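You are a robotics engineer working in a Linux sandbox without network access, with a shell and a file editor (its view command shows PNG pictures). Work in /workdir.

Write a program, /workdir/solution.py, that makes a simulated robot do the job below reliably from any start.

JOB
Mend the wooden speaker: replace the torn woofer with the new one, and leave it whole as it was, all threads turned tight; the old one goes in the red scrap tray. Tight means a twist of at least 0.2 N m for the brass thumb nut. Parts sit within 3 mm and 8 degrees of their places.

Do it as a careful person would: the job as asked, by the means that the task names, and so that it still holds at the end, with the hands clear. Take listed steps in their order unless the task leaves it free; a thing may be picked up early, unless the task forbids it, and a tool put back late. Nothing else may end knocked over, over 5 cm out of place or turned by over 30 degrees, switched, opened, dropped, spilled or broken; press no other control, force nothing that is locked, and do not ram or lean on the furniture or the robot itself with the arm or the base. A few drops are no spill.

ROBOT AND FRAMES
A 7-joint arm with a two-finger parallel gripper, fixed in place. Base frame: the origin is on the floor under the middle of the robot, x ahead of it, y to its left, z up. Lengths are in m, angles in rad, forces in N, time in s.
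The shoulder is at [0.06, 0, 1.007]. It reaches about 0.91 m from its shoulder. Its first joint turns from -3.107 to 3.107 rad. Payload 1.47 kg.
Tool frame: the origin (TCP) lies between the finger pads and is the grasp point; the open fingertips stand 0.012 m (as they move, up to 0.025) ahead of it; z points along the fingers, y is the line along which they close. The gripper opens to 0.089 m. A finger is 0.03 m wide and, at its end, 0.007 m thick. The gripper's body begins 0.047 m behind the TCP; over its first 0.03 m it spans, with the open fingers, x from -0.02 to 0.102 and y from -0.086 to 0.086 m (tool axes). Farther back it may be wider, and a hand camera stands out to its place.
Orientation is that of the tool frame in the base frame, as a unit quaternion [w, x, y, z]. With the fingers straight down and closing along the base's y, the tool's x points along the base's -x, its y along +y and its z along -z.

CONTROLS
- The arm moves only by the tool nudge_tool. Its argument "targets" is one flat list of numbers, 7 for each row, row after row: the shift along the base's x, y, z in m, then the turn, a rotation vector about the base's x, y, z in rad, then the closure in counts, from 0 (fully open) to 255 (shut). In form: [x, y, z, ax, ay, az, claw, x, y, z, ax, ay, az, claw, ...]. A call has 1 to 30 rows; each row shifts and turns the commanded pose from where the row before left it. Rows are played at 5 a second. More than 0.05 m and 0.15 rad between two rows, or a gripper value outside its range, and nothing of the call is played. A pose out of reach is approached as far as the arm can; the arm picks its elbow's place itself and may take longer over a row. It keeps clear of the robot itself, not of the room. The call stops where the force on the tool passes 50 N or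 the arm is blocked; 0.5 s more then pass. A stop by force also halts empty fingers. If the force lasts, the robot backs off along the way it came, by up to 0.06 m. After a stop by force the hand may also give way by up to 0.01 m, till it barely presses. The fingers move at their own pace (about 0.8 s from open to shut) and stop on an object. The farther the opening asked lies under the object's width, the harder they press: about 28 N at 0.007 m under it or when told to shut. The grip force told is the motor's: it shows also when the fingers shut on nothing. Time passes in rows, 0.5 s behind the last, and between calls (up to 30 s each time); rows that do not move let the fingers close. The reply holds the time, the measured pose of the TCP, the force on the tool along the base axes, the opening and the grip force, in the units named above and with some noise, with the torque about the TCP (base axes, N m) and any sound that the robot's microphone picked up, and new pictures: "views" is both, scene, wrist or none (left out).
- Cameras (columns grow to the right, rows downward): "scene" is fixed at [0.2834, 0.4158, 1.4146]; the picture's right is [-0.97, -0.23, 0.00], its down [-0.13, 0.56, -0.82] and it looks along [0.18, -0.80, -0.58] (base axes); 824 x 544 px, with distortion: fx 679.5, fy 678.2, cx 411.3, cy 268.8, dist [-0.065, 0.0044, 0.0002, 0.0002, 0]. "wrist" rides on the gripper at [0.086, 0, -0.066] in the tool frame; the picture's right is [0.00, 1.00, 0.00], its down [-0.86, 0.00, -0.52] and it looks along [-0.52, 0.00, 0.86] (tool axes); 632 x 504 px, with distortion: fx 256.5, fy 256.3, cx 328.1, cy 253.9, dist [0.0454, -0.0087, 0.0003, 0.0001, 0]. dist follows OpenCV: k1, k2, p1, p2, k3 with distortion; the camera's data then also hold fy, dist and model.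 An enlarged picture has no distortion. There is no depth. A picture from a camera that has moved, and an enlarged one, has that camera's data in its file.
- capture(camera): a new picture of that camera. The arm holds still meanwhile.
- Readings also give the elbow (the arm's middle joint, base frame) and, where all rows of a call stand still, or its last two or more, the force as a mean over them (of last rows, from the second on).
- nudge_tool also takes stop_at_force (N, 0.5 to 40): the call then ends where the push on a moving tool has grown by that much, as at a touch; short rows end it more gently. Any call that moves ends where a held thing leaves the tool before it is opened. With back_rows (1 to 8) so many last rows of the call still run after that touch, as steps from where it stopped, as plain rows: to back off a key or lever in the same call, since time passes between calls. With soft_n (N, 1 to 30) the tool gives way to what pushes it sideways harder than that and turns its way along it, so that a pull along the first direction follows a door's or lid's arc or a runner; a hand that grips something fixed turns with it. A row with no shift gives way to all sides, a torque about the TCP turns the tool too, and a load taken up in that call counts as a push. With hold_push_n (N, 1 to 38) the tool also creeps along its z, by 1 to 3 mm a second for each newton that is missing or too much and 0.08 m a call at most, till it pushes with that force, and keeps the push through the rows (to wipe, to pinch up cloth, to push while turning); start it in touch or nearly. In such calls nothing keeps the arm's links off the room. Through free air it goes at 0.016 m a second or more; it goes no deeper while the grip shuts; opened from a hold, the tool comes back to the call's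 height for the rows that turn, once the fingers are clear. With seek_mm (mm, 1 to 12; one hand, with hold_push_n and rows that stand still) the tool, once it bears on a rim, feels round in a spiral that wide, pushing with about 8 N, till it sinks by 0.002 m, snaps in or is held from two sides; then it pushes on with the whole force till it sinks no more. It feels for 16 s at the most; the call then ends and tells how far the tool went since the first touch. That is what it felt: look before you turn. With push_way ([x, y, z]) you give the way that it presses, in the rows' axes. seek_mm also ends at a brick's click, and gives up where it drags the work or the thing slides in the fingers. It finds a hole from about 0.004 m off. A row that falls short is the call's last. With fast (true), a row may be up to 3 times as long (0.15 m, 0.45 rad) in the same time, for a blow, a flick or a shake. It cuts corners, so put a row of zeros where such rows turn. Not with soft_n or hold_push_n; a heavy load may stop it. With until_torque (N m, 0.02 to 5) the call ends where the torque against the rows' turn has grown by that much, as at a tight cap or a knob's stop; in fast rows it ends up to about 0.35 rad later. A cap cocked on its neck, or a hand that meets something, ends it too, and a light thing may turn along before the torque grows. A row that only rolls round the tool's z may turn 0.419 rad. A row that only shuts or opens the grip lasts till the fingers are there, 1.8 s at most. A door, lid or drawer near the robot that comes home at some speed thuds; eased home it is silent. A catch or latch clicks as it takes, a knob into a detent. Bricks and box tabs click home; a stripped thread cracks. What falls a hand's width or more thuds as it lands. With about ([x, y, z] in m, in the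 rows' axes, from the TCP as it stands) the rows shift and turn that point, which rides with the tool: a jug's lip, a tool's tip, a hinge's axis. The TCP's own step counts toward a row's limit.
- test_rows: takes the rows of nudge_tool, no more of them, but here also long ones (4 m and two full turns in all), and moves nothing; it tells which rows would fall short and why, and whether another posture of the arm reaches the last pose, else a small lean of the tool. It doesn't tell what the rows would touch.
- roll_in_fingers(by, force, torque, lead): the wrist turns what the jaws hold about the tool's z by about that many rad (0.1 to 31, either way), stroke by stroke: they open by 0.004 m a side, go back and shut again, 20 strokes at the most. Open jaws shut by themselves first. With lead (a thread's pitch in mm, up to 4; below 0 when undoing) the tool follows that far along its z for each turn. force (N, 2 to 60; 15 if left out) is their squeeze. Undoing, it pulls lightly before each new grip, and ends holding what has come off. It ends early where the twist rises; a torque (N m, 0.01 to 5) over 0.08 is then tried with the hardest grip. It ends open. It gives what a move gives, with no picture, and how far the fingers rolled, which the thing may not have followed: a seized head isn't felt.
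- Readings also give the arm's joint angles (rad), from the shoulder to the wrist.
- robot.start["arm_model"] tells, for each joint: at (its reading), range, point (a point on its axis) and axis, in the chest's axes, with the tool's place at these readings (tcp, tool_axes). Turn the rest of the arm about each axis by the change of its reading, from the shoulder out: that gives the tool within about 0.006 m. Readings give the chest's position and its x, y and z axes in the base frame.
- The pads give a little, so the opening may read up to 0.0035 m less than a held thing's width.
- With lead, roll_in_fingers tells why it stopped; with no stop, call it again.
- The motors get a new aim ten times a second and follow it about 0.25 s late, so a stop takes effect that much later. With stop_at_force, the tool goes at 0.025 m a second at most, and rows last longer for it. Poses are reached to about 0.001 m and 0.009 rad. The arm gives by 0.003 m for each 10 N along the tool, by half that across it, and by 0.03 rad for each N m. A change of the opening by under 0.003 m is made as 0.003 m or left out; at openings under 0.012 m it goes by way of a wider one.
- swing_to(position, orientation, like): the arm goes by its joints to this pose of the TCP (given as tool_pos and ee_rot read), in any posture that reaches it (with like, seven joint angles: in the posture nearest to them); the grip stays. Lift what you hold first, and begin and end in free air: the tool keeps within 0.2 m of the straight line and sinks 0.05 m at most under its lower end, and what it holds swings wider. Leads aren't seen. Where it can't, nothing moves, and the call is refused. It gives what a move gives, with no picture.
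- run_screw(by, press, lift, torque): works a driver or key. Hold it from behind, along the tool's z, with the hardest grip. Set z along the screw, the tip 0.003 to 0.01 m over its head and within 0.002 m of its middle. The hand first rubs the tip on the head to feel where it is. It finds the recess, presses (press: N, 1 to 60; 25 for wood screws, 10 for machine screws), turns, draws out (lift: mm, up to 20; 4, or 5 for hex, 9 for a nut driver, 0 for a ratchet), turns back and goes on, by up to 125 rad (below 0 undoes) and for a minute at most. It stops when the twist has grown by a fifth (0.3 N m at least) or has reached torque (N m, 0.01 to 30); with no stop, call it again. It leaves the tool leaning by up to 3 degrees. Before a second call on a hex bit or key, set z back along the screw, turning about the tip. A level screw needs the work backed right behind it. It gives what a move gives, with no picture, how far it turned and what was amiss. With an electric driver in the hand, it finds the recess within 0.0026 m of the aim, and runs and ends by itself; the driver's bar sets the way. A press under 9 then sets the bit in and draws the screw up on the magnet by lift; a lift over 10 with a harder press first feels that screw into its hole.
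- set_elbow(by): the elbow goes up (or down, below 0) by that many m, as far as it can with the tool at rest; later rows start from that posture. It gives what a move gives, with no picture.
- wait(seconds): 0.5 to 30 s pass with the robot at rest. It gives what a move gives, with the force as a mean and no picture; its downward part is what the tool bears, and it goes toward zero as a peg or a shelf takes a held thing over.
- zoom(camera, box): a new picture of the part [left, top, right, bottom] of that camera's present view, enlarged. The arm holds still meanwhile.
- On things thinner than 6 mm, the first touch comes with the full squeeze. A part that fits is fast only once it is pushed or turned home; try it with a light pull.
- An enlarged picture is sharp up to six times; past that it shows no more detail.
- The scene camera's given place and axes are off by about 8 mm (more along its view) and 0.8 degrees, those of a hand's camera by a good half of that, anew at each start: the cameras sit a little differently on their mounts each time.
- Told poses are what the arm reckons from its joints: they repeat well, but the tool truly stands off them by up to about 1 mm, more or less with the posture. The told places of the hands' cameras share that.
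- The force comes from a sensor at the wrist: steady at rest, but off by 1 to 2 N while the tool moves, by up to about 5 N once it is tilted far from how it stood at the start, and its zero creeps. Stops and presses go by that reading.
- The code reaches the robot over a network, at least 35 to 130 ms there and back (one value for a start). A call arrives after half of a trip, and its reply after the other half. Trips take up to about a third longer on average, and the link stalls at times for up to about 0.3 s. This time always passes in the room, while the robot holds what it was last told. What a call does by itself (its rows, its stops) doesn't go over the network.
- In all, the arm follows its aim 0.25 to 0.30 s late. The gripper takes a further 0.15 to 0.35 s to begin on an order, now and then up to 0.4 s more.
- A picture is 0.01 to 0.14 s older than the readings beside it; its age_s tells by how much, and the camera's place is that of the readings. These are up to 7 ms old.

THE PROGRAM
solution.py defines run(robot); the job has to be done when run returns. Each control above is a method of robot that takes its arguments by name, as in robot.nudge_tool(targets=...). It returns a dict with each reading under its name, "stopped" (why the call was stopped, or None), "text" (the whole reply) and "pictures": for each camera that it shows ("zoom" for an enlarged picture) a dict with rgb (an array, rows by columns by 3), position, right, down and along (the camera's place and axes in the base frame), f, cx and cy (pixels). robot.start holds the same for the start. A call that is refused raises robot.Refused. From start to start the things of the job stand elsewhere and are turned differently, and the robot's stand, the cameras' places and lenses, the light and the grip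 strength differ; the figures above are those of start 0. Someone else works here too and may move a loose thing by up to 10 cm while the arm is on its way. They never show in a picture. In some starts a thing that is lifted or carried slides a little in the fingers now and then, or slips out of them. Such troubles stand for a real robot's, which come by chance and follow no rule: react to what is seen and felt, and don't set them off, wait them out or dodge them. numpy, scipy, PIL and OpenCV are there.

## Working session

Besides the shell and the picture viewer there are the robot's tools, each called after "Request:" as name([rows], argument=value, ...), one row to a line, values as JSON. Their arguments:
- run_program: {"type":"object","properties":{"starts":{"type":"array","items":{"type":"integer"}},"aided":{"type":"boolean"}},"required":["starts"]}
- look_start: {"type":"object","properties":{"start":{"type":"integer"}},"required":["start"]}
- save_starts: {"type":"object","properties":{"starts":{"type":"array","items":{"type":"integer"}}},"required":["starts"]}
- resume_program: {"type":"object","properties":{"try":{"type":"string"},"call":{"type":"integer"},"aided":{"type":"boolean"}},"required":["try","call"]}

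Start 0 reads:
t: 0.0
tool_pos: [0.0929, -0.4875, 1.0792]
ee_rot: [0.0, -0.001, 1.0, 0.0]
ft_force: [0.0, 0.0, 0.0]
torque: [0.0, 0.0, 0.0]
gripper_width: 0.0888
finger_force: 0.0
joint angles: [-1.478, 0.035, -0.026, 1.679, 0.002, 1.429, 1.635]
elbow: [0.064, -0.0622, 1.298]
chest position: [-0.0001, 0.0, 1.0071]
chest axes: [[1.0, 0.0, 0.0], [0.0, 1.0, 0.0], [0.0, 0.0, 1.0]]
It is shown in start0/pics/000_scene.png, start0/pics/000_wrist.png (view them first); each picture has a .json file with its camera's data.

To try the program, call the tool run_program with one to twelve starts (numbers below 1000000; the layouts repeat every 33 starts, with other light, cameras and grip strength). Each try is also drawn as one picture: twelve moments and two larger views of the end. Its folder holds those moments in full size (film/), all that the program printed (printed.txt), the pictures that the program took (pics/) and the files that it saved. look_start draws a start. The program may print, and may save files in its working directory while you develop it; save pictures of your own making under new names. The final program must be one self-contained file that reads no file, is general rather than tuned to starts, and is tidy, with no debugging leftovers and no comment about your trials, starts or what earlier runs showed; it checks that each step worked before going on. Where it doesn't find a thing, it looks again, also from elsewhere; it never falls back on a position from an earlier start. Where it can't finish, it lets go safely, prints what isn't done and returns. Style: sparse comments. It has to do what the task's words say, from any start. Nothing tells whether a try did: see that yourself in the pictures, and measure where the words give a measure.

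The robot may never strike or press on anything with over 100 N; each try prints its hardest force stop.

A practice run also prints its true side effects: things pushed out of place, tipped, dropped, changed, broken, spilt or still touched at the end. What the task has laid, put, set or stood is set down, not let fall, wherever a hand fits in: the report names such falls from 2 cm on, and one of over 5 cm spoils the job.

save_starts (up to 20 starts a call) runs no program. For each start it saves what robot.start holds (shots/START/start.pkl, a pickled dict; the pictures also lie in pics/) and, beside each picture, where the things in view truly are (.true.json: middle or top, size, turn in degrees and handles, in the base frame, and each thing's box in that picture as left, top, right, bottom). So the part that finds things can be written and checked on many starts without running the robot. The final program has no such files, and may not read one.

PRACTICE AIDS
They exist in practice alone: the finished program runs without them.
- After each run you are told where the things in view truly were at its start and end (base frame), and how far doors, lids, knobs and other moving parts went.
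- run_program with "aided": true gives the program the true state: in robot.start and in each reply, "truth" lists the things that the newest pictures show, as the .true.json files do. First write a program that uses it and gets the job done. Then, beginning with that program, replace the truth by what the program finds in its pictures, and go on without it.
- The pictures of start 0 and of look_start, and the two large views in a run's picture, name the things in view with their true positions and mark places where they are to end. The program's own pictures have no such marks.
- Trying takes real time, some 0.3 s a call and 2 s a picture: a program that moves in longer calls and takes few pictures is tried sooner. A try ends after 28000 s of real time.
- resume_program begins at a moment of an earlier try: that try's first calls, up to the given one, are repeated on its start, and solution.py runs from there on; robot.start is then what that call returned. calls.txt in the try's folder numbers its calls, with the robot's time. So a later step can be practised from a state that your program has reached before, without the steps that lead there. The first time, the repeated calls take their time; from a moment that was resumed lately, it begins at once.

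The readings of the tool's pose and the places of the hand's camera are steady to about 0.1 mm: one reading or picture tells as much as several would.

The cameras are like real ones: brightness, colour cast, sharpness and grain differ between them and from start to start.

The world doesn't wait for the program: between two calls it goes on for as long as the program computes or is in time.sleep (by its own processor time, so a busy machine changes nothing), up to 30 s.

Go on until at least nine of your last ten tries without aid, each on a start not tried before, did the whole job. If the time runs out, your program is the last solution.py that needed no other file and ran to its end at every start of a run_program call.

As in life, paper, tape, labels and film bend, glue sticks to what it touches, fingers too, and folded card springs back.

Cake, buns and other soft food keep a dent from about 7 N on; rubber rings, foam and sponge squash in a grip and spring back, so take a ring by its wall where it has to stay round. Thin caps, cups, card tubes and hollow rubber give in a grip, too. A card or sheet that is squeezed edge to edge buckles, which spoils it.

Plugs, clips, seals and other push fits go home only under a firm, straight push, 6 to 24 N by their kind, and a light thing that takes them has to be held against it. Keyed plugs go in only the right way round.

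```bash
cd /workdir; ls -laR . | head -50; cat start0/pics/*.json; nproc; free -g; python3 -V; pip list 2>/dev/null
```

```text
.:
total 16
drwxr-xr-x  4 agent agent 4096 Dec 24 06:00 .
drwxr-xr-x 22 root  root  4096 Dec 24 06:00 ..
drwxr-xr-x  2 agent agent 4096 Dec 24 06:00 pics
drwxr-xr-x  3 agent agent 4096 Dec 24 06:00 start0

./pics:
total 8
drwxr-xr-x 2 agent agent 4096 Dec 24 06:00 .
drwxr-xr-x 4 agent agent 4096 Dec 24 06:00 ..

./start0:
total 12
drwxr-xr-x 3 agent agent 4096 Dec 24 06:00 .
drwxr-xr-x 4 agent agent 4096 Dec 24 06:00 ..
drwxr-xr-x 2 agent agent 4096 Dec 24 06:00 pics

./start0/pics:
total 952
drwxr-xr-x 2 agent agent   4096 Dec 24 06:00 .
drwxr-xr-x 3 agent agent   4096 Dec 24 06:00 ..
-rw-r--r-- 1 agent agent    276 Jan  1  1970 000_scene.json
-rw-r--r-- 1 agent agent 544800 Jan  1  1970 000_scene.png
-rw-r--r-- 1 agent agent    273 Jan  1  1970 000_wrist.json
-rw-r--r-- 1 agent agent 406204 Jan  1  1970 000_wrist.png
{"position": [0.2834, 0.4158, 1.4146], "right": [-0.9743, -0.2252, 0.0], "down": [-0.1298, 0.5616, -0.8171], "along": [0.1841, -0.7961, -0.5764], "f": 679.5, "cx": 411.3, "cy": 268.8, "fy": 678.2, "dist": [-0.065, 0.0044, 0.0002, 0.0002, 0], "model": "radial", "age_s": 0.075}{"position": [0.0052, -0.4862, 1.1462], "right": [-0.0026, 1.0, 0.001], "down": [0.8566, 0.0017, 0.5161], "along": [0.5161, 0.0022, -0.8566], "f": 256.5, "cx": 328.1, "cy": 253.9, "fy": 256.3, "dist": [0.0454, -0.0087, 0.0003, 0.0001, 0], "model": "radial", "age_s": 0.103}2
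               total        used        free      shared  buff/cache   available
Mem:               3           0           3           0           0           3
Swap:              0           0           0
Python 3.13.15
```

View /workdir/start0/pics/000_scene.png

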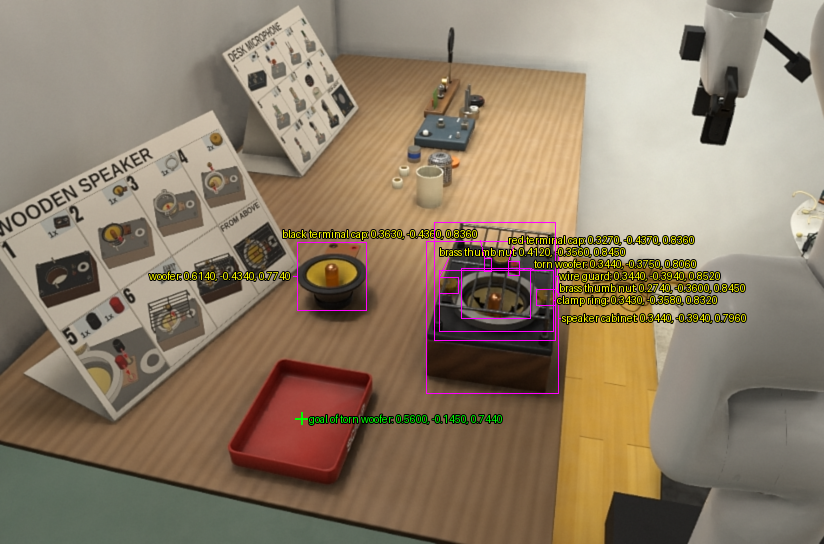

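View /workdir/start0/pics/000_wrist.png

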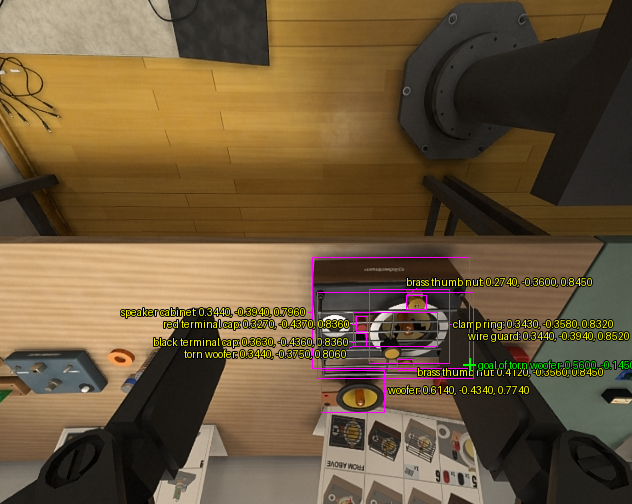

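Request:
save_starts(starts=[0,1,2,3,4,5,6,7,8,9,10,11,12,13,14,15,16,17,18,19])

```text
shots/0: start.pkl, pics/000_scene.true.json, pics/000_wrist.true.json
shots/1: start.pkl, pics/000_scene.true.json, pics/000_wrist.true.json
shots/2: start.pkl, pics/000_scene.true.json, pics/000_wrist.true.json
shots/3: start.pkl, pics/000_scene.true.json, pics/000_wrist.true.json
shots/4: start.pkl, pics/000_scene.true.json, pics/000_wrist.true.json
shots/5: start.pkl, pics/000_scene.true.json, pics/000_wrist.true.json
shots/6: start.pkl, pics/000_scene.true.json, pics/000_wrist.true.json
shots/7: start.pkl, pics/000_scene.true.json, pics/000_wrist.true.json
shots/8: start.pkl, pics/000_scene.true.json, pics/000_wrist.true.json
shots/9: start.pkl, pics/000_scene.true.json, pics/000_wrist.true.json
shots/10: start.pkl, pics/000_scene.true.json, pics/000_wrist.true.json
shots/11: start.pkl, pics/000_scene.true.json, pics/000_wrist.true.json
shots/12: start.pkl, pics/000_scene.true.json, pics/000_wrist.true.json
shots/13: start.pkl, pics/000_scene.true.json, pics/000_wrist.true.json
shots/14: start.pkl, pics/000_scene.true.json, pics/000_wrist.true.json
shots/15: start.pkl, pics/000_scene.true.json, pics/000_wrist.true.json
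shots/16: start.pkl, pics/000_scene.true.json, pics/000_wrist.true.json
shots/17: start.pkl, pics/000_scene.true.json, pics/000_wrist.true.json
shots/18: start.pkl, pics/000_scene.true.json, pics/000_wrist.true.json
shots/19: start.pkl, pics/000_scene.true.json, pics/000_wrist.true.json
```

```bash
cd /workdir; ls -R shots | head -30; cat shots/0/pics/*.true.json; python3 -c "
import pickle
d=pickle.load(open('shots/0/start.pkl','rb'))
for k,v in d.items():
    if k!='pictures': print(k,v)
for k,v in d['pictures'].items(): print(k,{a:(b if a!='rgb' else b.shape) for a,b in v.items()})
import cv2,scipy,numpy;print(cv2.__version__,scipy.__version__,numpy.__version__)
"
```

```text
shots:
0
1
10
11
12
13
14
15
16
17
18
19
2
3
4
5
6
7
8
9

shots/0:
pics
start.pkl

shots/0/pics:
000_scene.json
000_scene.png
000_scene.true.json
{"time_s": 0.0, "things": [{"name": "speaker cabinet", "centre": [0.344, -0.394, 0.796], "size": [0.24, 0.17, 0.113], "yaw": -88.0, "tilt": 0, "foot_top_z": [0.74, 0.853], "box": [426, 241, 558, 393]}, {"name": "woofer", "centre": [0.614, -0.434, 0.774], "size": [0.145, 0.112, 0.069], "yaw": -86.0, "tilt": 0, "foot_top_z": [0.74, 0.809], "handles": [[0.613, -0.418, 0.795]], "box": [297, 242, 366, 310]}, {"name": "clamp ring", "centre": [0.343, -0.358, 0.832], "size": [0.127, 0.16, 0.012], "yaw": -88.0, "tilt": 0, "foot_top_z": [0.826, 0.838], "box": [439, 270, 553, 331]}, {"name": "brass thumb nut", "centre": [0.274, -0.36, 0.845], "size": [0.026, 0.026, 0.014], "yaw": -88.0, "tilt": 0, "foot_top_z": [0.838, 0.852], "box": [536, 289, 555, 305]}, {"name": "brass thumb nut", "centre": [0.412, -0.356, 0.845], "size": [0.026, 0.026, 0.014], "yaw": -88.0, "tilt": 0, "foot_top_z": [0.838, 0.852], "box": [439, 277, 458, 293]}, {"name": "red terminal cap", "centre":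 [0.327, -0.437, 0.836], "size": [0.016, 0.016, 0.019], "yaw": -88.0, "tilt": 0, "foot_top_z": [0.826, 0.845], "box": [508, 261, 519, 275]}, {"name": "black terminal cap", "centre": [0.363, -0.436, 0.836], "size": [0.016, 0.016, 0.019], "yaw": -88.0, "tilt": 0, "foot_top_z": [0.826, 0.845], "box": [484, 258, 491, 271]}, {"name": "wire guard", "centre": [0.344, -0.394, 0.852], "size": [0.224, 0.154, 0.057], "yaw": -88.0, "tilt": 0, "foot_top_z": [0.823, 0.88], "handles": [[0.344, -0.394, 0.873]], "box": [434, 222, 555, 340]}, {"name": "torn woofer", "centre": [0.344, -0.375, 0.806], "size": [0.145, 0.112, 0.069], "yaw": -88.0, "tilt": 0, "foot_top_z": [0.772, 0.841], "handles": [[0.343, -0.358, 0.827]], "box": [461, 268, 530, 318]}, {"name": "scrap tray", "top": [0.56, -0.145, 0.744], "size": [0.169, 0.134], "yaw": -90.0}]}{"time_s": 0.0, "things": [{"name": "speaker cabinet", "centre": [0.344, -0.394, 0.796], "size": [0.24, 0.17, 0.113], "yaw": -88.0, "tilt": 0, "foot_top_z": [0.74, 0.853], "box": [312, 257, 469, 368]}, {"name": "woofer", "centre": [0.614, -0.434, 0.774], "size": [0.145, 0.112, 0.069], "yaw": -86.0, "tilt": 0, "foot_top_z": [0.74, 0.809], "handles": [[0.613, -0.418, 0.795]], "box": [321, 370, 384, 412]}, {"name": "clamp ring", "centre": [0.343, -0.358, 0.832], "size": [0.127, 0.16, 0.012], "yaw": -88.0, "tilt": 0, "foot_top_z": [0.826, 0.838], "box": [369, 289, 449, 363]}, {"name": "brass thumb nut", "centre": [0.274, -0.36, 0.845], "size": [0.026, 0.026, 0.014], "yaw": -88.0, "tilt": 0, "foot_top_z": [0.838, 0.852], "box": [406, 295, 426, 309]}, {"name": "brass thumb nut", "centre": [0.412, -0.356, 0.845], "size": [0.026, 0.026, 0.014], "yaw": -88.0, "tilt": 0, "foot_top_z": [0.838, 0.852], "box": [397, 359, 413, 370]}, {"name": "red terminal cap", "centre":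 [0.327, -0.437, 0.836], "size": [0.016, 0.016, 0.019], "yaw": -88.0, "tilt": 0, "foot_top_z": [0.826, 0.845], "box": [356, 316, 367, 331]}, {"name": "black terminal cap", "centre": [0.363, -0.436, 0.836], "size": [0.016, 0.016, 0.019], "yaw": -88.0, "tilt": 0, "foot_top_z": [0.826, 0.845], "box": [355, 333, 366, 346]}, {"name": "wire guard", "centre": [0.344, -0.394, 0.852], "size": [0.224, 0.154, 0.057], "yaw": -88.0, "tilt": 0, "foot_top_z": [0.823, 0.88], "handles": [[0.344, -0.394, 0.873]], "box": [317, 292, 473, 378]}, {"name": "torn woofer", "centre": [0.344, -0.375, 0.806], "size": [0.145, 0.112, 0.069], "yaw": -88.0, "tilt": 0, "foot_top_z": [0.772, 0.841], "handles": [[0.343, -0.358, 0.827]], "box": [353, 312, 437, 346]}, {"name": "scrap tray", "top": [0.56, -0.145, 0.744], "size": [0.169, 0.134], "yaw": -90.0}]}stopped None
text t: 0.0
tool_pos: [0.0929, -0.4875, 1.0792]
ee_rot: [0.0, -0.001, 1.0, 0.0]
ft_force: [0.0, 0.0, 0.0]
torque: [0.0, 0.0, 0.0]
gripper_width: 0.0888
finger_force: 0.0
joint angles: [-1.478, 0.035, -0.026, 1.679, 0.002, 1.429, 1.635]
elbow: [0.064, -0.0622, 1.298]
chest position: [-0.0001, 0.0, 1.0071]
chest axes: [[1.0, 0.0, 0.0], [0.0, 1.0, 0.0], [0.0, 0.0, 1.0]]
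t 0.0
tool_pos [0.0929, -0.4875, 1.0792]
ee_rot [0.0, -0.001, 1.0, 0.0]
ft_force [0.0, 0.0, 0.0]
torque [0.0, 0.0, 0.0]
gripper_width 0.0888
finger_force 0.0
joint angles [-1.478, 0.035, -0.026, 1.679, 0.002, 1.429, 1.635]
elbow [0.064, -0.0622, 1.298]
chest position [-0.0001, 0.0, 1.0071]
chest axes [[1.0, 0.0, 0.0], [0.0, 1.0, 0.0], [0.0, 0.0, 1.0]]
arm_model {'at': [-1.47847, 0.03473, -0.02566, 1.67866, 0.00105, 1.42873, 1.6359], 'range': [[-3.05433, 3.05433], [-2.02458, 2.05949], [-3.05433, 3.05433], [-0.05236, 3.15905], [-3.05433, 3.05433], [-1.65806, 3.10669], [-3.05433, 3.05433]], 'point': [[0.06, 0.0, 0.0], [0.06, 0.0, 0.0], [0.0609, -0.0101, 0.2928], [0.0644, -0.0625, 0.291], [0.0878, -0.4117, 0.3191], [0.0878, -0.4117, 0.3191], [0.0929, -0.4875, 0.222]], 'axis': [[0.0, 0.0, 1.0], [0.9957, 0.0922, 0.0], [0.0032, -0.0346, 0.9994], [0.9978, 0.0667, -0.0009], [0.0659, -0.9877, -0.1421], [0.9978, 0.0665, 0.0001], [0.0001, 0.0005, -1.0]], 'slides': [False, False, False, False, False, False, False], 'tcp': [0.0929, -0.4875, 0.0722], 'tool_axes': [[-1.0, -0.0015, -0.0001], [-0.0015, 1.0, 0.0005], [0.0001, 0.0005, -1.0]]}
scene {'position': array([0.2834, 0.4158, 1.4146]), 'right': array([-0.9743, -0.2252,  0.    ]), 'down': array([-0.1298,  0.5616, -0.8171]), 'along': array([ 0.1841, -0.7961, -0.5764]), 'f': 679.5, 'cx': 411.3, 'cy': 268.8, 'fy': 678.2, 'dist': array([-0.065 ,  0.0044,  0.0002,  0.0002,  0.    ]), 'model': 'radial', 'age_s': 0.075, 'rgb': (544, 824, 3)}
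wrist {'position': array([ 0.0052, -0.4862,  1.1462]), 'right': array([-0.0026,  1.    ,  0.001 ]), 'down': array([0.8566, 0.0017, 0.5161]), 'along': array([ 0.5161,  0.0022, -0.8566]), 'f': 256.5, 'cx': 328.1, 'cy': 253.9, 'fy': 256.3, 'dist': array([ 0.0454, -0.0087,  0.0003,  0.0001,  0.    ]), 'model': 'radial', 'age_s': 0.103, 'rgb': (504, 632, 3)}
4.12.0 1.16.1 2.3.5
```

```bash
cd /workdir; python3 -c "
import json,pickle,numpy as np
from PIL import Image
for s in range(20):
    t=json.load(open(f'shots/{s}/pics/000_scene.true.json'))['things']
    d=pickle.load(open(f'shots/{s}/start.pkl','rb'))
    print(s,'tool',d['tool_pos'],d['ee_rot'],'cam',d['pictures']['scene']['position'],d['chest position'],d['joint angles'])
    for x in t:
        if x['name'] in('speaker cabinet','woofer','scrap tray','wire guard'): print('   ',x['name'],x.get('centre',x.get('top')),x['size'],x['yaw'],x.get('foot_top_z'))
    print('   ',len(t))
W=Image.new('RGB',(824*4//2*1,544*5//2))
for s in range(20):
    W.paste(Image.open(f'shots/{s}/pics/000_scene.png').resize((412,272),Image.LANCZOS),((s%4)*412,(s//4)*272))
W.save('m_scene.png')
"
```

```text
0 tool [0.0929, -0.4875, 1.0792] [0.0, -0.001, 1.0, 0.0] cam [0.2834 0.4158 1.4146] [-0.0001, 0.0, 1.0071] [-1.478, 0.035, -0.026, 1.679, 0.002, 1.429, 1.635]
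    speaker cabinet [0.344, -0.394, 0.796] [0.24, 0.17, 0.113] -88.0 [0.74, 0.853]
    woofer [0.614, -0.434, 0.774] [0.145, 0.112, 0.069] -86.0 [0.74, 0.809]
    wire guard [0.344, -0.394, 0.852] [0.224, 0.154, 0.057] -88.0 [0.823, 0.88]
    scrap tray [0.56, -0.145, 0.744] [0.169, 0.134] -90.0 None
    10
1 tool [0.4423, 0.1357, 1.0309] [0.0, 0.0, 1.0, 0.0] cam [ 0.7234 -0.4816  1.4587] [0.0001, -0.0001, 1.0069] [1.464, -0.464, -0.935, 2.1, -0.379, 1.347, -2.47]
    speaker cabinet [0.594, 0.079, 0.796] [0.24, 0.17, 0.113] -43.0 [0.74, 0.853]
    woofer [0.864, 0.179, 0.774] [0.145, 0.112, 0.069] -115.0 [0.74, 0.809]
    wire guard [0.594, 0.079, 0.852] [0.224, 0.154, 0.057] -43.0 [0.823, 0.88]
    scrap tray [0.569, 0.364, 0.744] [0.169, 0.134] -45.0 None
    11
2 tool [0.4262, -0.2204, 1.0797] [0.0, 0.0, 1.0, 0.0] cam [ 0.9717 -0.5108  1.4447] [0.0, 0.0, 1.0072] [-0.7, -0.176, 0.143, 1.906, 0.024, 1.41, 2.578]
    speaker cabinet [0.663, 0.144, 0.796] [0.24, 0.17, 0.113] -45.0 [0.74, 0.853]
    woofer [0.843, 0.012, 0.774] [0.145, 0.112, 0.069] 23.0 [0.74, 0.809]
    wire guard [0.663, 0.144, 0.852] [0.224, 0.154, 0.057] -45.0 [0.823, 0.88]
    9
3 tool [0.3868, 0.2897, 1.1113] [0.0, 0.0, 1.0, 0.001] cam [ 0.6632 -0.421   1.5732] [0.0001, -0.0001, 1.007] [0.733, -0.133, -0.009, 1.772, 0.0, 1.501, -2.416]
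    speaker cabinet [0.589, 0.055, 0.796] [0.24, 0.17, 0.113] -41.0 [0.74, 0.853]
    woofer [0.839, 0.168, 0.774] [0.145, 0.112, 0.069] 29.0 [0.74, 0.809]
    wire guard [0.589, 0.055, 0.852] [0.224, 0.154, 0.057] -41.0 [0.823, 0.88]
    scrap tray [0.64, 0.294, 0.744] [0.169, 0.134] -45.0 None
    12
4 tool [0.3672, -0.1595, 1.1018] [0.0, 0.0, 1.0, 0.0] cam [0.0597 0.4539 1.5473] [0.0002, -0.0001, 1.0071] [-0.609, -0.442, 0.098, 2.077, 0.042, 1.504, 2.62]
    speaker cabinet [0.442, 0.134, 0.796] [0.24, 0.17, 0.113] -45.0 [0.74, 0.853]
    woofer [0.696, 0.072, 0.774] [0.145, 0.112, 0.069] 120.0 [0.74, 0.809]
    wire guard [0.442, 0.134, 0.852] [0.224, 0.154, 0.057] -45.0 [0.823, 0.88]
    scrap tray [0.499, 0.364, 0.744] [0.169, 0.134] -45.0 None
    10
5 tool [0.4687, -0.0949, 1.1188] [-0.001, 0.0, 1.0, 0.0] cam [ 0.9697 -0.5354  1.3641] [0.0002, -0.0001, 1.007] [-0.843, -0.218, 0.532, 1.801, 0.11, 1.531, 2.815]
    speaker cabinet [0.573, 0.089, 0.796] [0.24, 0.17, 0.113] -39.0 [0.74, 0.853]
    woofer [0.875, 0.101, 0.774] [0.145, 0.112, 0.069] -156.0 [0.74, 0.809]
    wire guard [0.573, 0.089, 0.852] [0.224, 0.154, 0.057] -39.0 [0.823, 0.88]
    scrap tray [0.64, 0.294, 0.744] [0.169, 0.134] -45.0 None
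    10
6 tool [0.4629, -0.0163, 1.0531] [0.001, -0.001, 1.0, -0.001] cam [ 0.7212 -0.6275  1.3978] [0.0001, 0.0001, 1.0072] [1.41, -0.747, -1.042, 2.019, -0.628, 1.562, -2.623]
    speaker cabinet [0.536, 0.113, 0.796] [0.24, 0.17, 0.113] -56.0 [0.74, 0.853]
    woofer [0.787, -0.051, 0.774] [0.145, 0.112, 0.069] 107.0 [0.74, 0.809]
    wire guard [0.536, 0.113, 0.852] [0.224, 0.154, 0.057] -56.0 [0.823, 0.88]
    scrap tray [0.675, 0.274, 0.744] [0.169, 0.134] -60.0 None
    10
7 tool [0.3783, 0.2345, 1.1151] [0.0, 0.0, 1.0, 0.0] cam [ 1.0282 -0.7662  1.5404] [-0.0, -0.0, 1.0069] [0.812, -0.272, -0.147, 1.895, -0.04, 1.515, -2.47]
    speaker cabinet [0.606, 0.048, 0.796] [0.24, 0.17, 0.113] -44.0 [0.74, 0.853]
    woofer [0.831, 0.188, 0.774] [0.145, 0.112, 0.069] 43.0 [0.74, 0.809]
    wire guard [0.606, 0.048, 0.852] [0.224, 0.154, 0.057] -44.0 [0.823, 0.88]
    scrap tray [0.64, 0.293, 0.744] [0.169, 0.134] -45.0 None
    10
8 tool [0.3373, 0.3658, 1.0213] [0.0, 0.0, 1.0, 0.0] cam [ 0.5501 -0.3891  1.5005] [-0.0001, -0.0002, 1.0069] [0.908, -0.065, 0.014, 1.958, 0.0, 1.25, -2.22]
    speaker cabinet [0.674, 0.044, 0.796] [0.24, 0.17, 0.113] -42.0 [0.74, 0.853]
    woofer [0.918, 0.083, 0.774] [0.145, 0.112, 0.069] 162.0 [0.74, 0.809]
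    wire guard [0.674, 0.044, 0.852] [0.224, 0.154, 0.057] -42.0 [0.823, 0.88]
    scrap tray [0.64, 0.364, 0.744] [0.169, 0.134] -45.0 None
    14
9 tool [0.2679, 0.3499, 1.0544] [0.0, 0.0, 1.0, 0.0] cam [ 0.4926 -0.3216  1.5969] [-0.0001, 0.0, 1.007] [1.037, -0.244, -0.002, 2.046, 0.0, 1.34, -2.107]
    speaker cabinet [0.617, 0.042, 0.796] [0.24, 0.17, 0.113] -44.0 [0.74, 0.853]
    woofer [0.861, 0.12, 0.774] [0.145, 0.112, 0.069] 58.0 [0.74, 0.809]
    wire guard [0.617, 0.042, 0.852] [0.224, 0.154, 0.057] -44.0 [0.823, 0.88]
    scrap tray [0.64, 0.294, 0.744] [0.169, 0.134] -45.0 None
    13
10 tool [0.4554, -0.1158, 1.0635] [0.0, 0.0, 1.0, 0.0] cam [-0.0358  0.3181  1.4912] [-0.0001, -0.0001, 1.0069] [-0.733, -0.25, 0.393, 2.004, 0.096, 1.37, 2.77]
    speaker cabinet [0.584, 0.2, 0.796] [0.24, 0.17, 0.113] -51.0 [0.74, 0.853]
    woofer [0.792, 0.057, 0.774] [0.145, 0.112, 0.069] 173.0 [0.74, 0.809]
    wire guard [0.584, 0.2, 0.852] [0.224, 0.154, 0.057] -51.0 [0.823, 0.88]
    scrap tray [0.604, 0.47, 0.744] [0.169, 0.134] -45.0 None
    10
11 tool [0.2144, 0.3105, 1.0811] [0.0, 0.0, 1.0, 0.0] cam [ 1.1606 -0.273   1.3882] [0.0002, 0.0, 1.0073] [1.119, -0.445, -0.007, 2.142, -0.003, 1.445, -2.03]
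    speaker cabinet [0.607, 0.118, 0.796] [0.24, 0.17, 0.113] -50.0 [0.74, 0.853]
    woofer [0.792, 0.292, 0.774] [0.145, 0.112, 0.069] 172.0 [0.74, 0.809]
    wire guard [0.607, 0.118, 0.852] [0.224, 0.154, 0.057] -50.0 [0.823, 0.88]
    scrap tray [0.569, 0.435, 0.744] [0.169, 0.134] -45.0 None
    10
12 tool [0.4495, -0.2752, 1.0457] [0.0, 0.0, 1.0, 0.0] cam [0.1287 0.5926 1.4059] [0.0001, -0.0, 1.0069] [-0.599, -0.009, -0.017, 1.824, 0.0, 1.326, 2.527]
    speaker cabinet [0.563, 0.103, 0.796] [0.24, 0.17, 0.113] -52.0 [0.74, 0.853]
    woofer [0.895, -0.003, 0.774] [0.145, 0.112, 0.069] 39.0 [0.74, 0.809]
    wire guard [0.563, 0.103, 0.852] [0.224, 0.154, 0.057] -52.0 [0.823, 0.88]
    scrap tray [0.64, 0.294, 0.744] [0.169, 0.134] -45.0 None
    10
13 tool [0.3974, -0.1619, 1.0539] [0.0, 0.0, 1.0, 0.0] cam [ 0.9375 -0.4604  1.4034] [0.0, -0.0001, 1.0068] [-0.588, -0.36, 0.117, 2.147, 0.042, 1.351, 2.655]
    speaker cabinet [0.612, 0.009, 0.796] [0.24, 0.17, 0.113] -30.0 [0.74, 0.853]
    woofer [0.824, 0.148, 0.774] [0.145, 0.112, 0.069] -180.0 [0.74, 0.809]
    wire guard [0.612, 0.009, 0.852] [0.224, 0.154, 0.057] -30.0 [0.823, 0.88]
    scrap tray [0.534, 0.329, 0.744] [0.169, 0.134] -45.0 None
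    10
14 tool [0.5329, 0.032, 1.0446] [0.0, -0.001, 1.0, 0.0] cam [0.1176 0.3397 1.625 ] [-0.0001, 0.0, 1.007] [-1.794, -0.923, 1.246, 1.77, 0.866, 1.7, 2.559]
    speaker cabinet [0.61, 0.124, 0.796] [0.24, 0.17, 0.113] -57.0 [0.74, 0.853]
    woofer [0.83, 0.24, 0.774] [0.145, 0.112, 0.069] -16.0 [0.74, 0.809]
    wire guard [0.61, 0.124, 0.852] [0.224, 0.154, 0.057] -57.0 [0.823, 0.88]
    scrap tray [0.569, 0.435, 0.744] [0.169, 0.134] -45.0 None
    10
15 tool [0.2814, 0.2981, 1.0144] [0.0, -0.001, 1.0, 0.0] cam [ 0.7768 -0.7925  1.6693] [-0.0001, -0.0, 1.0068] [0.927, -0.36, 0.003, 2.264, 0.002, 1.237, -2.211]
    speaker cabinet [0.66, -0.021, 0.796] [0.24, 0.17, 0.113] -38.0 [0.74, 0.853]
    woofer [0.842, 0.152, 0.774] [0.145, 0.112, 0.069] -138.0 [0.74, 0.809]
    wire guard [0.66, -0.021, 0.852] [0.224, 0.154, 0.057] -38.0 [0.823, 0.88]
    scrap tray [0.64, 0.294, 0.744] [0.169, 0.134] -45.0 None
    14
16 tool [0.4418, 0.2995, 1.0403] [-0.001, 0.0, 1.0, 0.0] cam [ 0.7919 -0.4343  1.5487] [0.0001, -0.0, 1.007] [0.625, 0.021, 0.042, 1.806, 0.0, 1.316, -2.477]
    speaker cabinet [0.706, -0.045, 0.796] [0.24, 0.17, 0.113] -27.0 [0.74, 0.853]
    woofer [0.802, 0.131, 0.774] [0.145, 0.112, 0.069] 133.0 [0.74, 0.809]
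    wire guard [0.706, -0.045, 0.852] [0.224, 0.154, 0.057] -27.0 [0.823, 0.88]
    scrap tray [0.64, 0.293, 0.744] [0.169, 0.134] -45.0 None
    14
17 tool [0.1638, 0.4677, 1.0749] [-0.001, 0.001, 1.0, 0.001] cam [0.6696 0.1147 1.6039] [-0.0001, -0.0001, 1.0071] [1.344, -0.002, 0.007, 1.733, 0.002, 1.408, -1.789]
    speaker cabinet [0.46, 0.43, 0.796] [0.24, 0.17, 0.113] -5.0 [0.74, 0.853]
    woofer [0.54, 0.639, 0.774] [0.145, 0.112, 0.069] 126.0 [0.74, 0.809]
    wire guard [0.46, 0.43, 0.852] [0.224, 0.154, 0.057] -5.0 [0.823, 0.88]
    scrap tray [0.195, 0.56, 0.744] [0.169, 0.134] 0.0 None
    11
18 tool [0.4688, 0.2559, 1.1035] [0.0, 0.0, 1.0, 0.0] cam [ 1.0044 -0.4468  1.4508] [-0.0001, 0.0002, 1.007] [0.476, 0.021, 0.084, 1.625, -0.002, 1.496, -2.581]
    speaker cabinet [0.729, -0.025, 0.796] [0.24, 0.17, 0.113] -18.0 [0.74, 0.853]
    woofer [0.894, 0.101, 0.774] [0.145, 0.112, 0.069] -42.0 [0.74, 0.809]
    wire guard [0.729, -0.025, 0.852] [0.224, 0.154, 0.057] -18.0 [0.823, 0.88]
    scrap tray [0.605, 0.329, 0.744] [0.169, 0.134] -45.0 None
    11
19 tool [0.4139, 0.2449, 1.0292] [0.0, 0.0, 1.0, 0.0] cam [ 0.7375 -0.4642  1.5504] [-0.0002, 0.0001, 1.007] [0.67, -0.162, -0.061, 2.037, -0.01, 1.267, -2.527]
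    speaker cabinet [0.681, -0.012, 0.796] [0.24, 0.17, 0.113] -40.0 [0.74, 0.853]
    woofer [0.861, 0.093, 0.774] [0.145, 0.112, 0.069] 77.0 [0.74, 0.809]
    wire guard [0.681, -0.012, 0.852] [0.224, 0.154, 0.057] -40.0 [0.823, 0.88]
    scrap tray [0.64, 0.294, 0.744] [0.169, 0.134] -45.0 None
    13
```

View /workdir/m_scene.png

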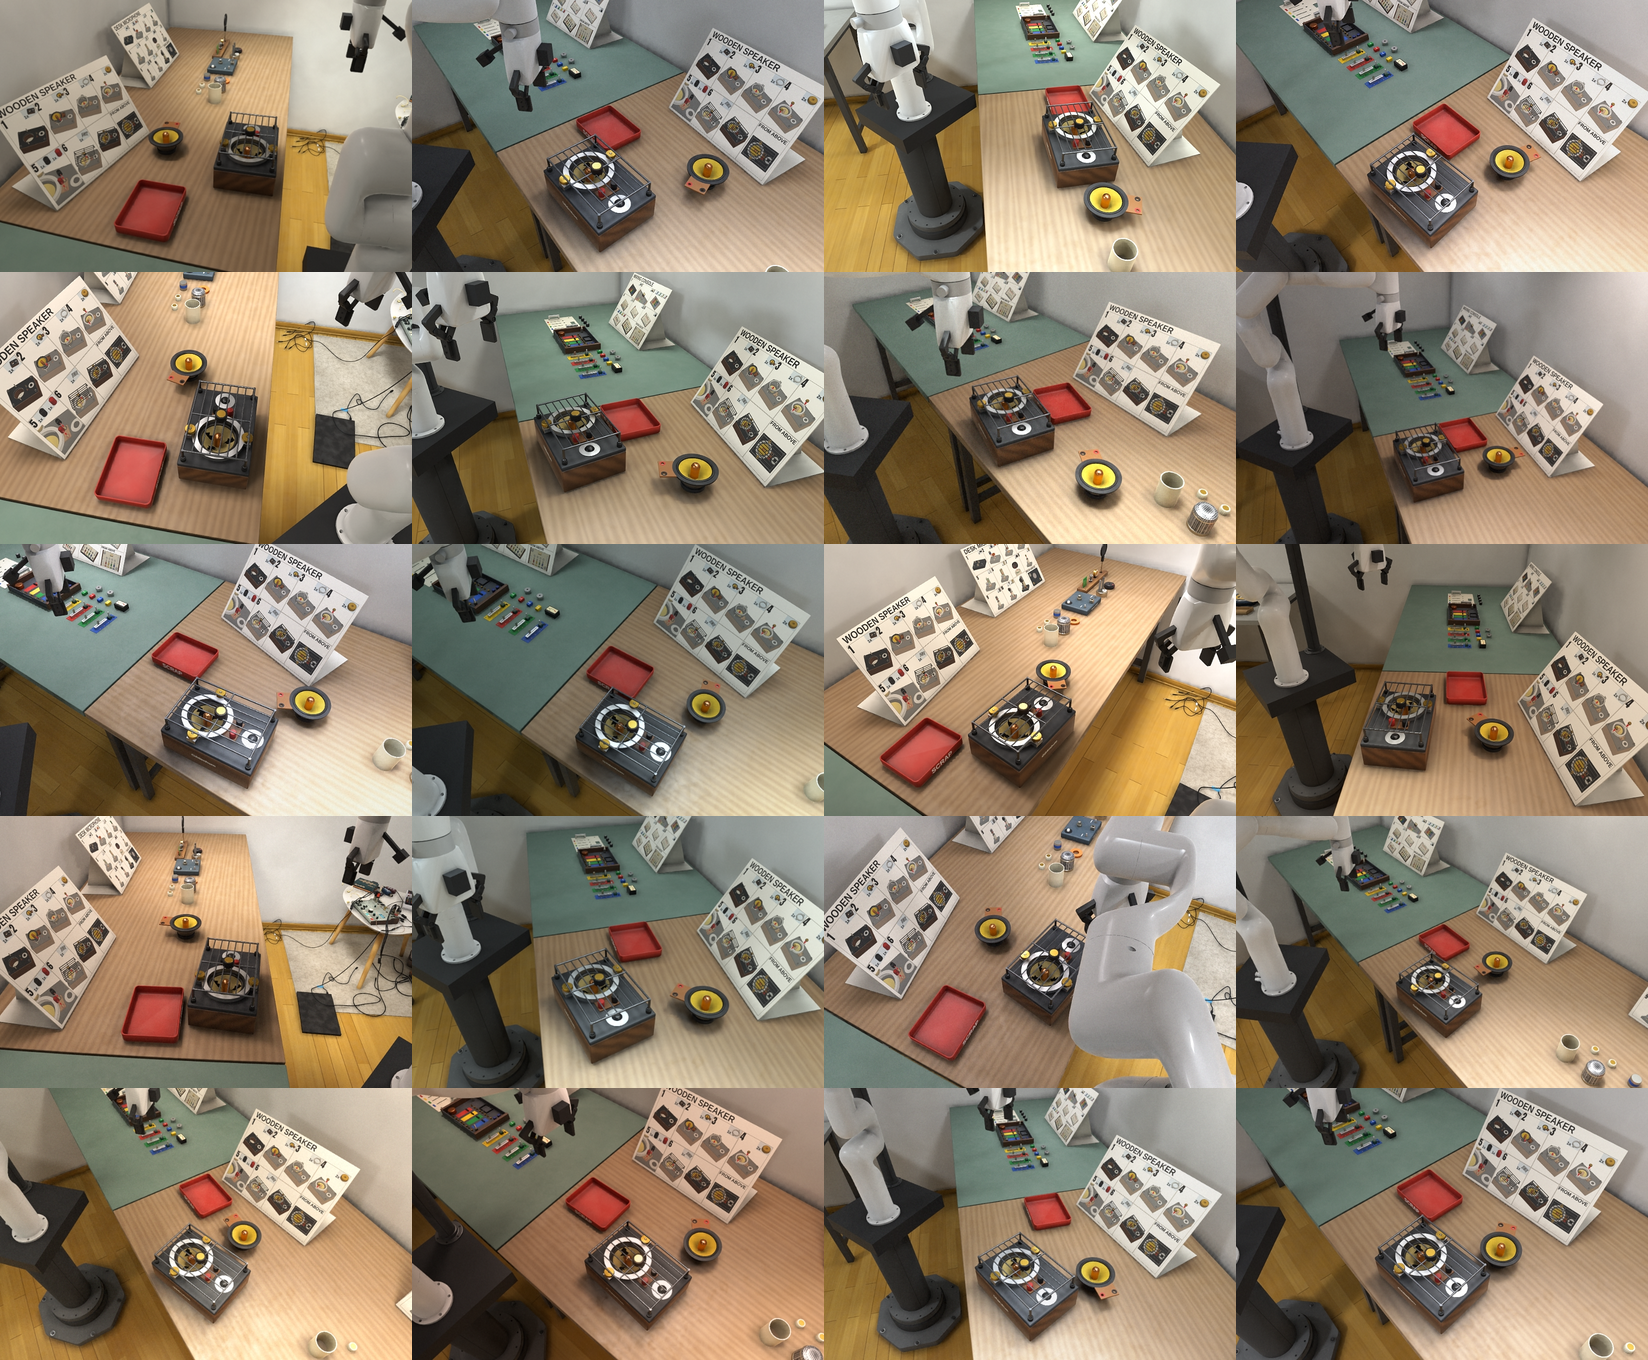

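Request:
save_starts(starts=[20,21,22,23,24,25,26,27,28,29,30,31,32])

```text
shots/20: start.pkl, pics/000_scene.true.json, pics/000_wrist.true.json
shots/21: start.pkl, pics/000_scene.true.json, pics/000_wrist.true.json
shots/22: start.pkl, pics/000_scene.true.json, pics/000_wrist.true.json
shots/23: start.pkl, pics/000_scene.true.json, pics/000_wrist.true.json
shots/24: start.pkl, pics/000_scene.true.json, pics/000_wrist.true.json
shots/25: start.pkl, pics/000_scene.true.json, pics/000_wrist.true.json
shots/26: start.pkl, pics/000_scene.true.json, pics/000_wrist.true.json
shots/27: start.pkl, pics/000_scene.true.json, pics/000_wrist.true.json
shots/28: start.pkl, pics/000_scene.true.json, pics/000_wrist.true.json
shots/29: start.pkl, pics/000_scene.true.json, pics/000_wrist.true.json
shots/30: start.pkl, pics/000_scene.true.json, pics/000_wrist.true.json
shots/31: start.pkl, pics/000_scene.true.json, pics/000_wrist.true.json
shots/32: start.pkl, pics/000_scene.true.json, pics/000_wrist.true.json
```

```bash
cd /workdir; cat > solution.py <<'EOF'
import numpy as np
from scipy.spatial.transform import Rotation as Rot
def run(robot):
    print(robot.start.keys())
    for box in ([515,40,680,160],[650,100,824,220],[470,120,640,260],[590,170,790,320],[470,20,824,320],[260,250,500,500],[520,280,660,410]):
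        r=robot.zoom(camera='scene',box=box)
        print(r['text'], {k:(v if k!='rgb' else v.shape) for k,v in r['pictures']['zoom'].items()})
EOF
```

```text
(no output)
```

Request:
run_program(starts=[1], aided=true)

```text
start 1: the program ran to its end; ended at 1 s after 7 calls; force stops 0; side effects: none; picture: runs/003_start1/film.png
truly, at the start (base frame, m): speaker cabinet middle [0.594, 0.079, 0.796], turned -43.0 degrees; woofer middle [0.864, 0.179, 0.774], turned -115.0 degrees; clamp ring middle [0.568, 0.104, 0.832], turned -43.0 degrees; brass thumb nut middle [0.521, 0.053, 0.845], turned -43.0 degrees; brass thumb nut middle [0.615, 0.154, 0.845], turned -43.0 degrees; red terminal cap middle [0.613, 0.037, 0.836], turned -43.0 degrees; black terminal cap middle [0.637, 0.064, 0.836], turned -43.0 degrees; wire guard middle [0.594, 0.079, 0.852], turned -43.0 degrees; torn woofer middle [0.58, 0.092, 0.806], turned -43.0 degrees; scrap tray top [0.569, 0.364, 0.744], turned -45.0 degrees; red scrap tray middle [0.569, 0.364, 0.755], turned -45.0 degrees
truly, at the end (base frame, m): speaker cabinet middle [0.594, 0.079, 0.796], turned -43.0 degrees; woofer middle [0.864, 0.179, 0.774], turned -115.0 degrees; clamp ring middle [0.568, 0.104, 0.832], turned -43.0 degrees; brass thumb nut middle [0.521, 0.053, 0.845], turned -43.0 degrees; brass thumb nut middle [0.615, 0.154, 0.845], turned -43.0 degrees; red terminal cap middle [0.613, 0.037, 0.836], turned -43.0 degrees; black terminal cap middle [0.637, 0.064, 0.836], turned -43.0 degrees; wire guard middle [0.594, 0.079, 0.852], turned -43.0 degrees; torn woofer middle [0.58, 0.092, 0.806], turned -43.0 degrees; scrap tray top [0.569, 0.364, 0.744], turned -45.0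 degrees; red scrap tray middle [0.569, 0.364, 0.755], turned -45.0 degrees
dict_keys(['stopped', 'text', 't', 'tool_pos', 'ee_rot', 'ft_force', 'torque', 'gripper_width', 'finger_force', 'joint angles', 'elbow', 'chest position', 'chest axes', 'truth', 'pictures', 'arm_model'])
4.38 times; it has an f, cx and cy of its own {'position': array([ 0.7234, -0.4816,  1.4587]), 'right': array([0.9876, 0.157 , 0.    ]), 'down': array([ 0.102 , -0.6418, -0.7601]), 'along': array([-0.1193,  0.7506, -0.6499]), 'f': 3047.3, 'cx': -414.6, 'cy': 1021.8, 'age_s': 0.098, 'rgb': (543, 824, 3)}
4.36 times; it has an f, cx and cy of its own {'position': array([ 0.7234, -0.4816,  1.4587]), 'right': array([0.9876, 0.157 , 0.    ]), 'down': array([ 0.102 , -0.6418, -0.7601]), 'along': array([-0.1193,  0.7506, -0.6499]), 'f': 3030.7, 'cx': -1036.2, 'cy': 757.7, 'age_s': 0.091, 'rgb': (543, 824, 3)}
3.83 times; it has an f, cx and cy of its own {'position': array([ 0.7234, -0.4816,  1.4587]), 'right': array([0.9876, 0.157 , 0.    ]), 'down': array([ 0.102 , -0.6418, -0.7601]), 'along': array([-0.1193,  0.7506, -0.6499]), 'f': 2664.1, 'cx': -142.9, 'cy': 576.6, 'age_s': 0.088, 'rgb': (543, 824, 3)}
3.54 times; it has an f, cx and cy of its own {'position': array([ 0.7234, -0.4816,  1.4587]), 'right': array([0.9876, 0.157 , 0.    ]), 'down': array([ 0.102 , -0.6418, -0.7601]), 'along': array([-0.1193,  0.7506, -0.6499]), 'f': 2460.7, 'cx': -589.4, 'cy': 357.8, 'age_s': 0.085, 'rgb': (543, 824, 3)}
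1.75 times; it has an f, cx and cy of its own {'position': array([ 0.7234, -0.4816,  1.4587]), 'right': array([0.9876, 0.157 , 0.    ]), 'down': array([ 0.102 , -0.6418, -0.7601]), 'along': array([-0.1193,  0.7506, -0.6499]), 'f': 1217.9, 'cx': 57.0, 'cy': 451.0, 'age_s': 0.091, 'rgb': (543, 824, 3)}
2.15 times; it has an f, cx and cy of its own {'position': array([ 0.7234, -0.4816,  1.4587]), 'right': array([0.9876, 0.157 , 0.    ]), 'down': array([ 0.102 , -0.6418, -0.7601]), 'along': array([-0.1193,  0.7506, -0.6499]), 'f': 1492.9, 'cx': 480.0, 'cy': 40.5, 'age_s': 0.088, 'rgb': (543, 824, 3)}
4.12 times; it has an f, cx and cy of its own {'position': array([ 0.7234, -0.4816,  1.4587]), 'right': array([0.9876, 0.157 , 0.    ]), 'down': array([ 0.102 , -0.6418, -0.7601]), 'along': array([-0.1193,  0.7506, -0.6499]), 'f': 2864.8, 'cx': -329.9, 'cy': -46.3, 'age_s': 0.085, 'rgb': (543, 824, 3)}
```

```bash
cd /workdir; ls -R runs/003_start1; cat runs/003_start1/calls.txt; cat > mont.py <<'EOF'
import sys
from PIL import Image
def mont(files,out,cols=2,scale=1.0):
    ims=[Image.open(f).convert('RGB') for f in files]
    ims=[i.resize((int(i.width*scale),int(i.height*scale)),Image.LANCZOS) for i in ims]
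    w=max(i.width for i in ims);h=max(i.height for i in ims)
    rows=(len(ims)+cols-1)//cols
    W=Image.new('RGB',(w*cols,h*rows))
    for k,i in enumerate(ims): W.paste(i,((k%cols)*w,(k//cols)*h))
    W.save(out)
if __name__=='__main__':
    mont(sys.argv[4:],sys.argv[1],int(sys.argv[2]),float(sys.argv[3]))
EOF
python3 mont.py m.png 2 1 $(ls runs/003_start1/pics/*zoom*.png | head -4); python3 mont.py m2.png 2 1 $(ls runs/003_start1/pics/*zoom*.png | tail -3)
```

```text
runs/003_start1:
calls.txt
film
film.png
pics
printed.txt
solution.py

runs/003_start1/film:
00_0s.png
01_0s.png
02_0s.png
03_0s.png
04_0s.png
05_0s.png
06_1s.png
07_1s.png
08_1s.png
09_1s.png
10_1s.png
11_1s.png

runs/003_start1/pics:
000_scene.json
000_scene.png
000_wrist.json
000_wrist.png
001_zoom.json
001_zoom.png
002_zoom.json
002_zoom.png
003_zoom.json
003_zoom.png
004_zoom.json
004_zoom.png
005_zoom.json
005_zoom.png
006_zoom.json
006_zoom.png
007_zoom.json
007_zoom.png
1 0.1 s zoom
2 0.2 s zoom
3 0.4 s zoom
4 0.5 s zoom
5 0.7 s zoom
6 0.8 s zoom
7 0.9 s zoom
```

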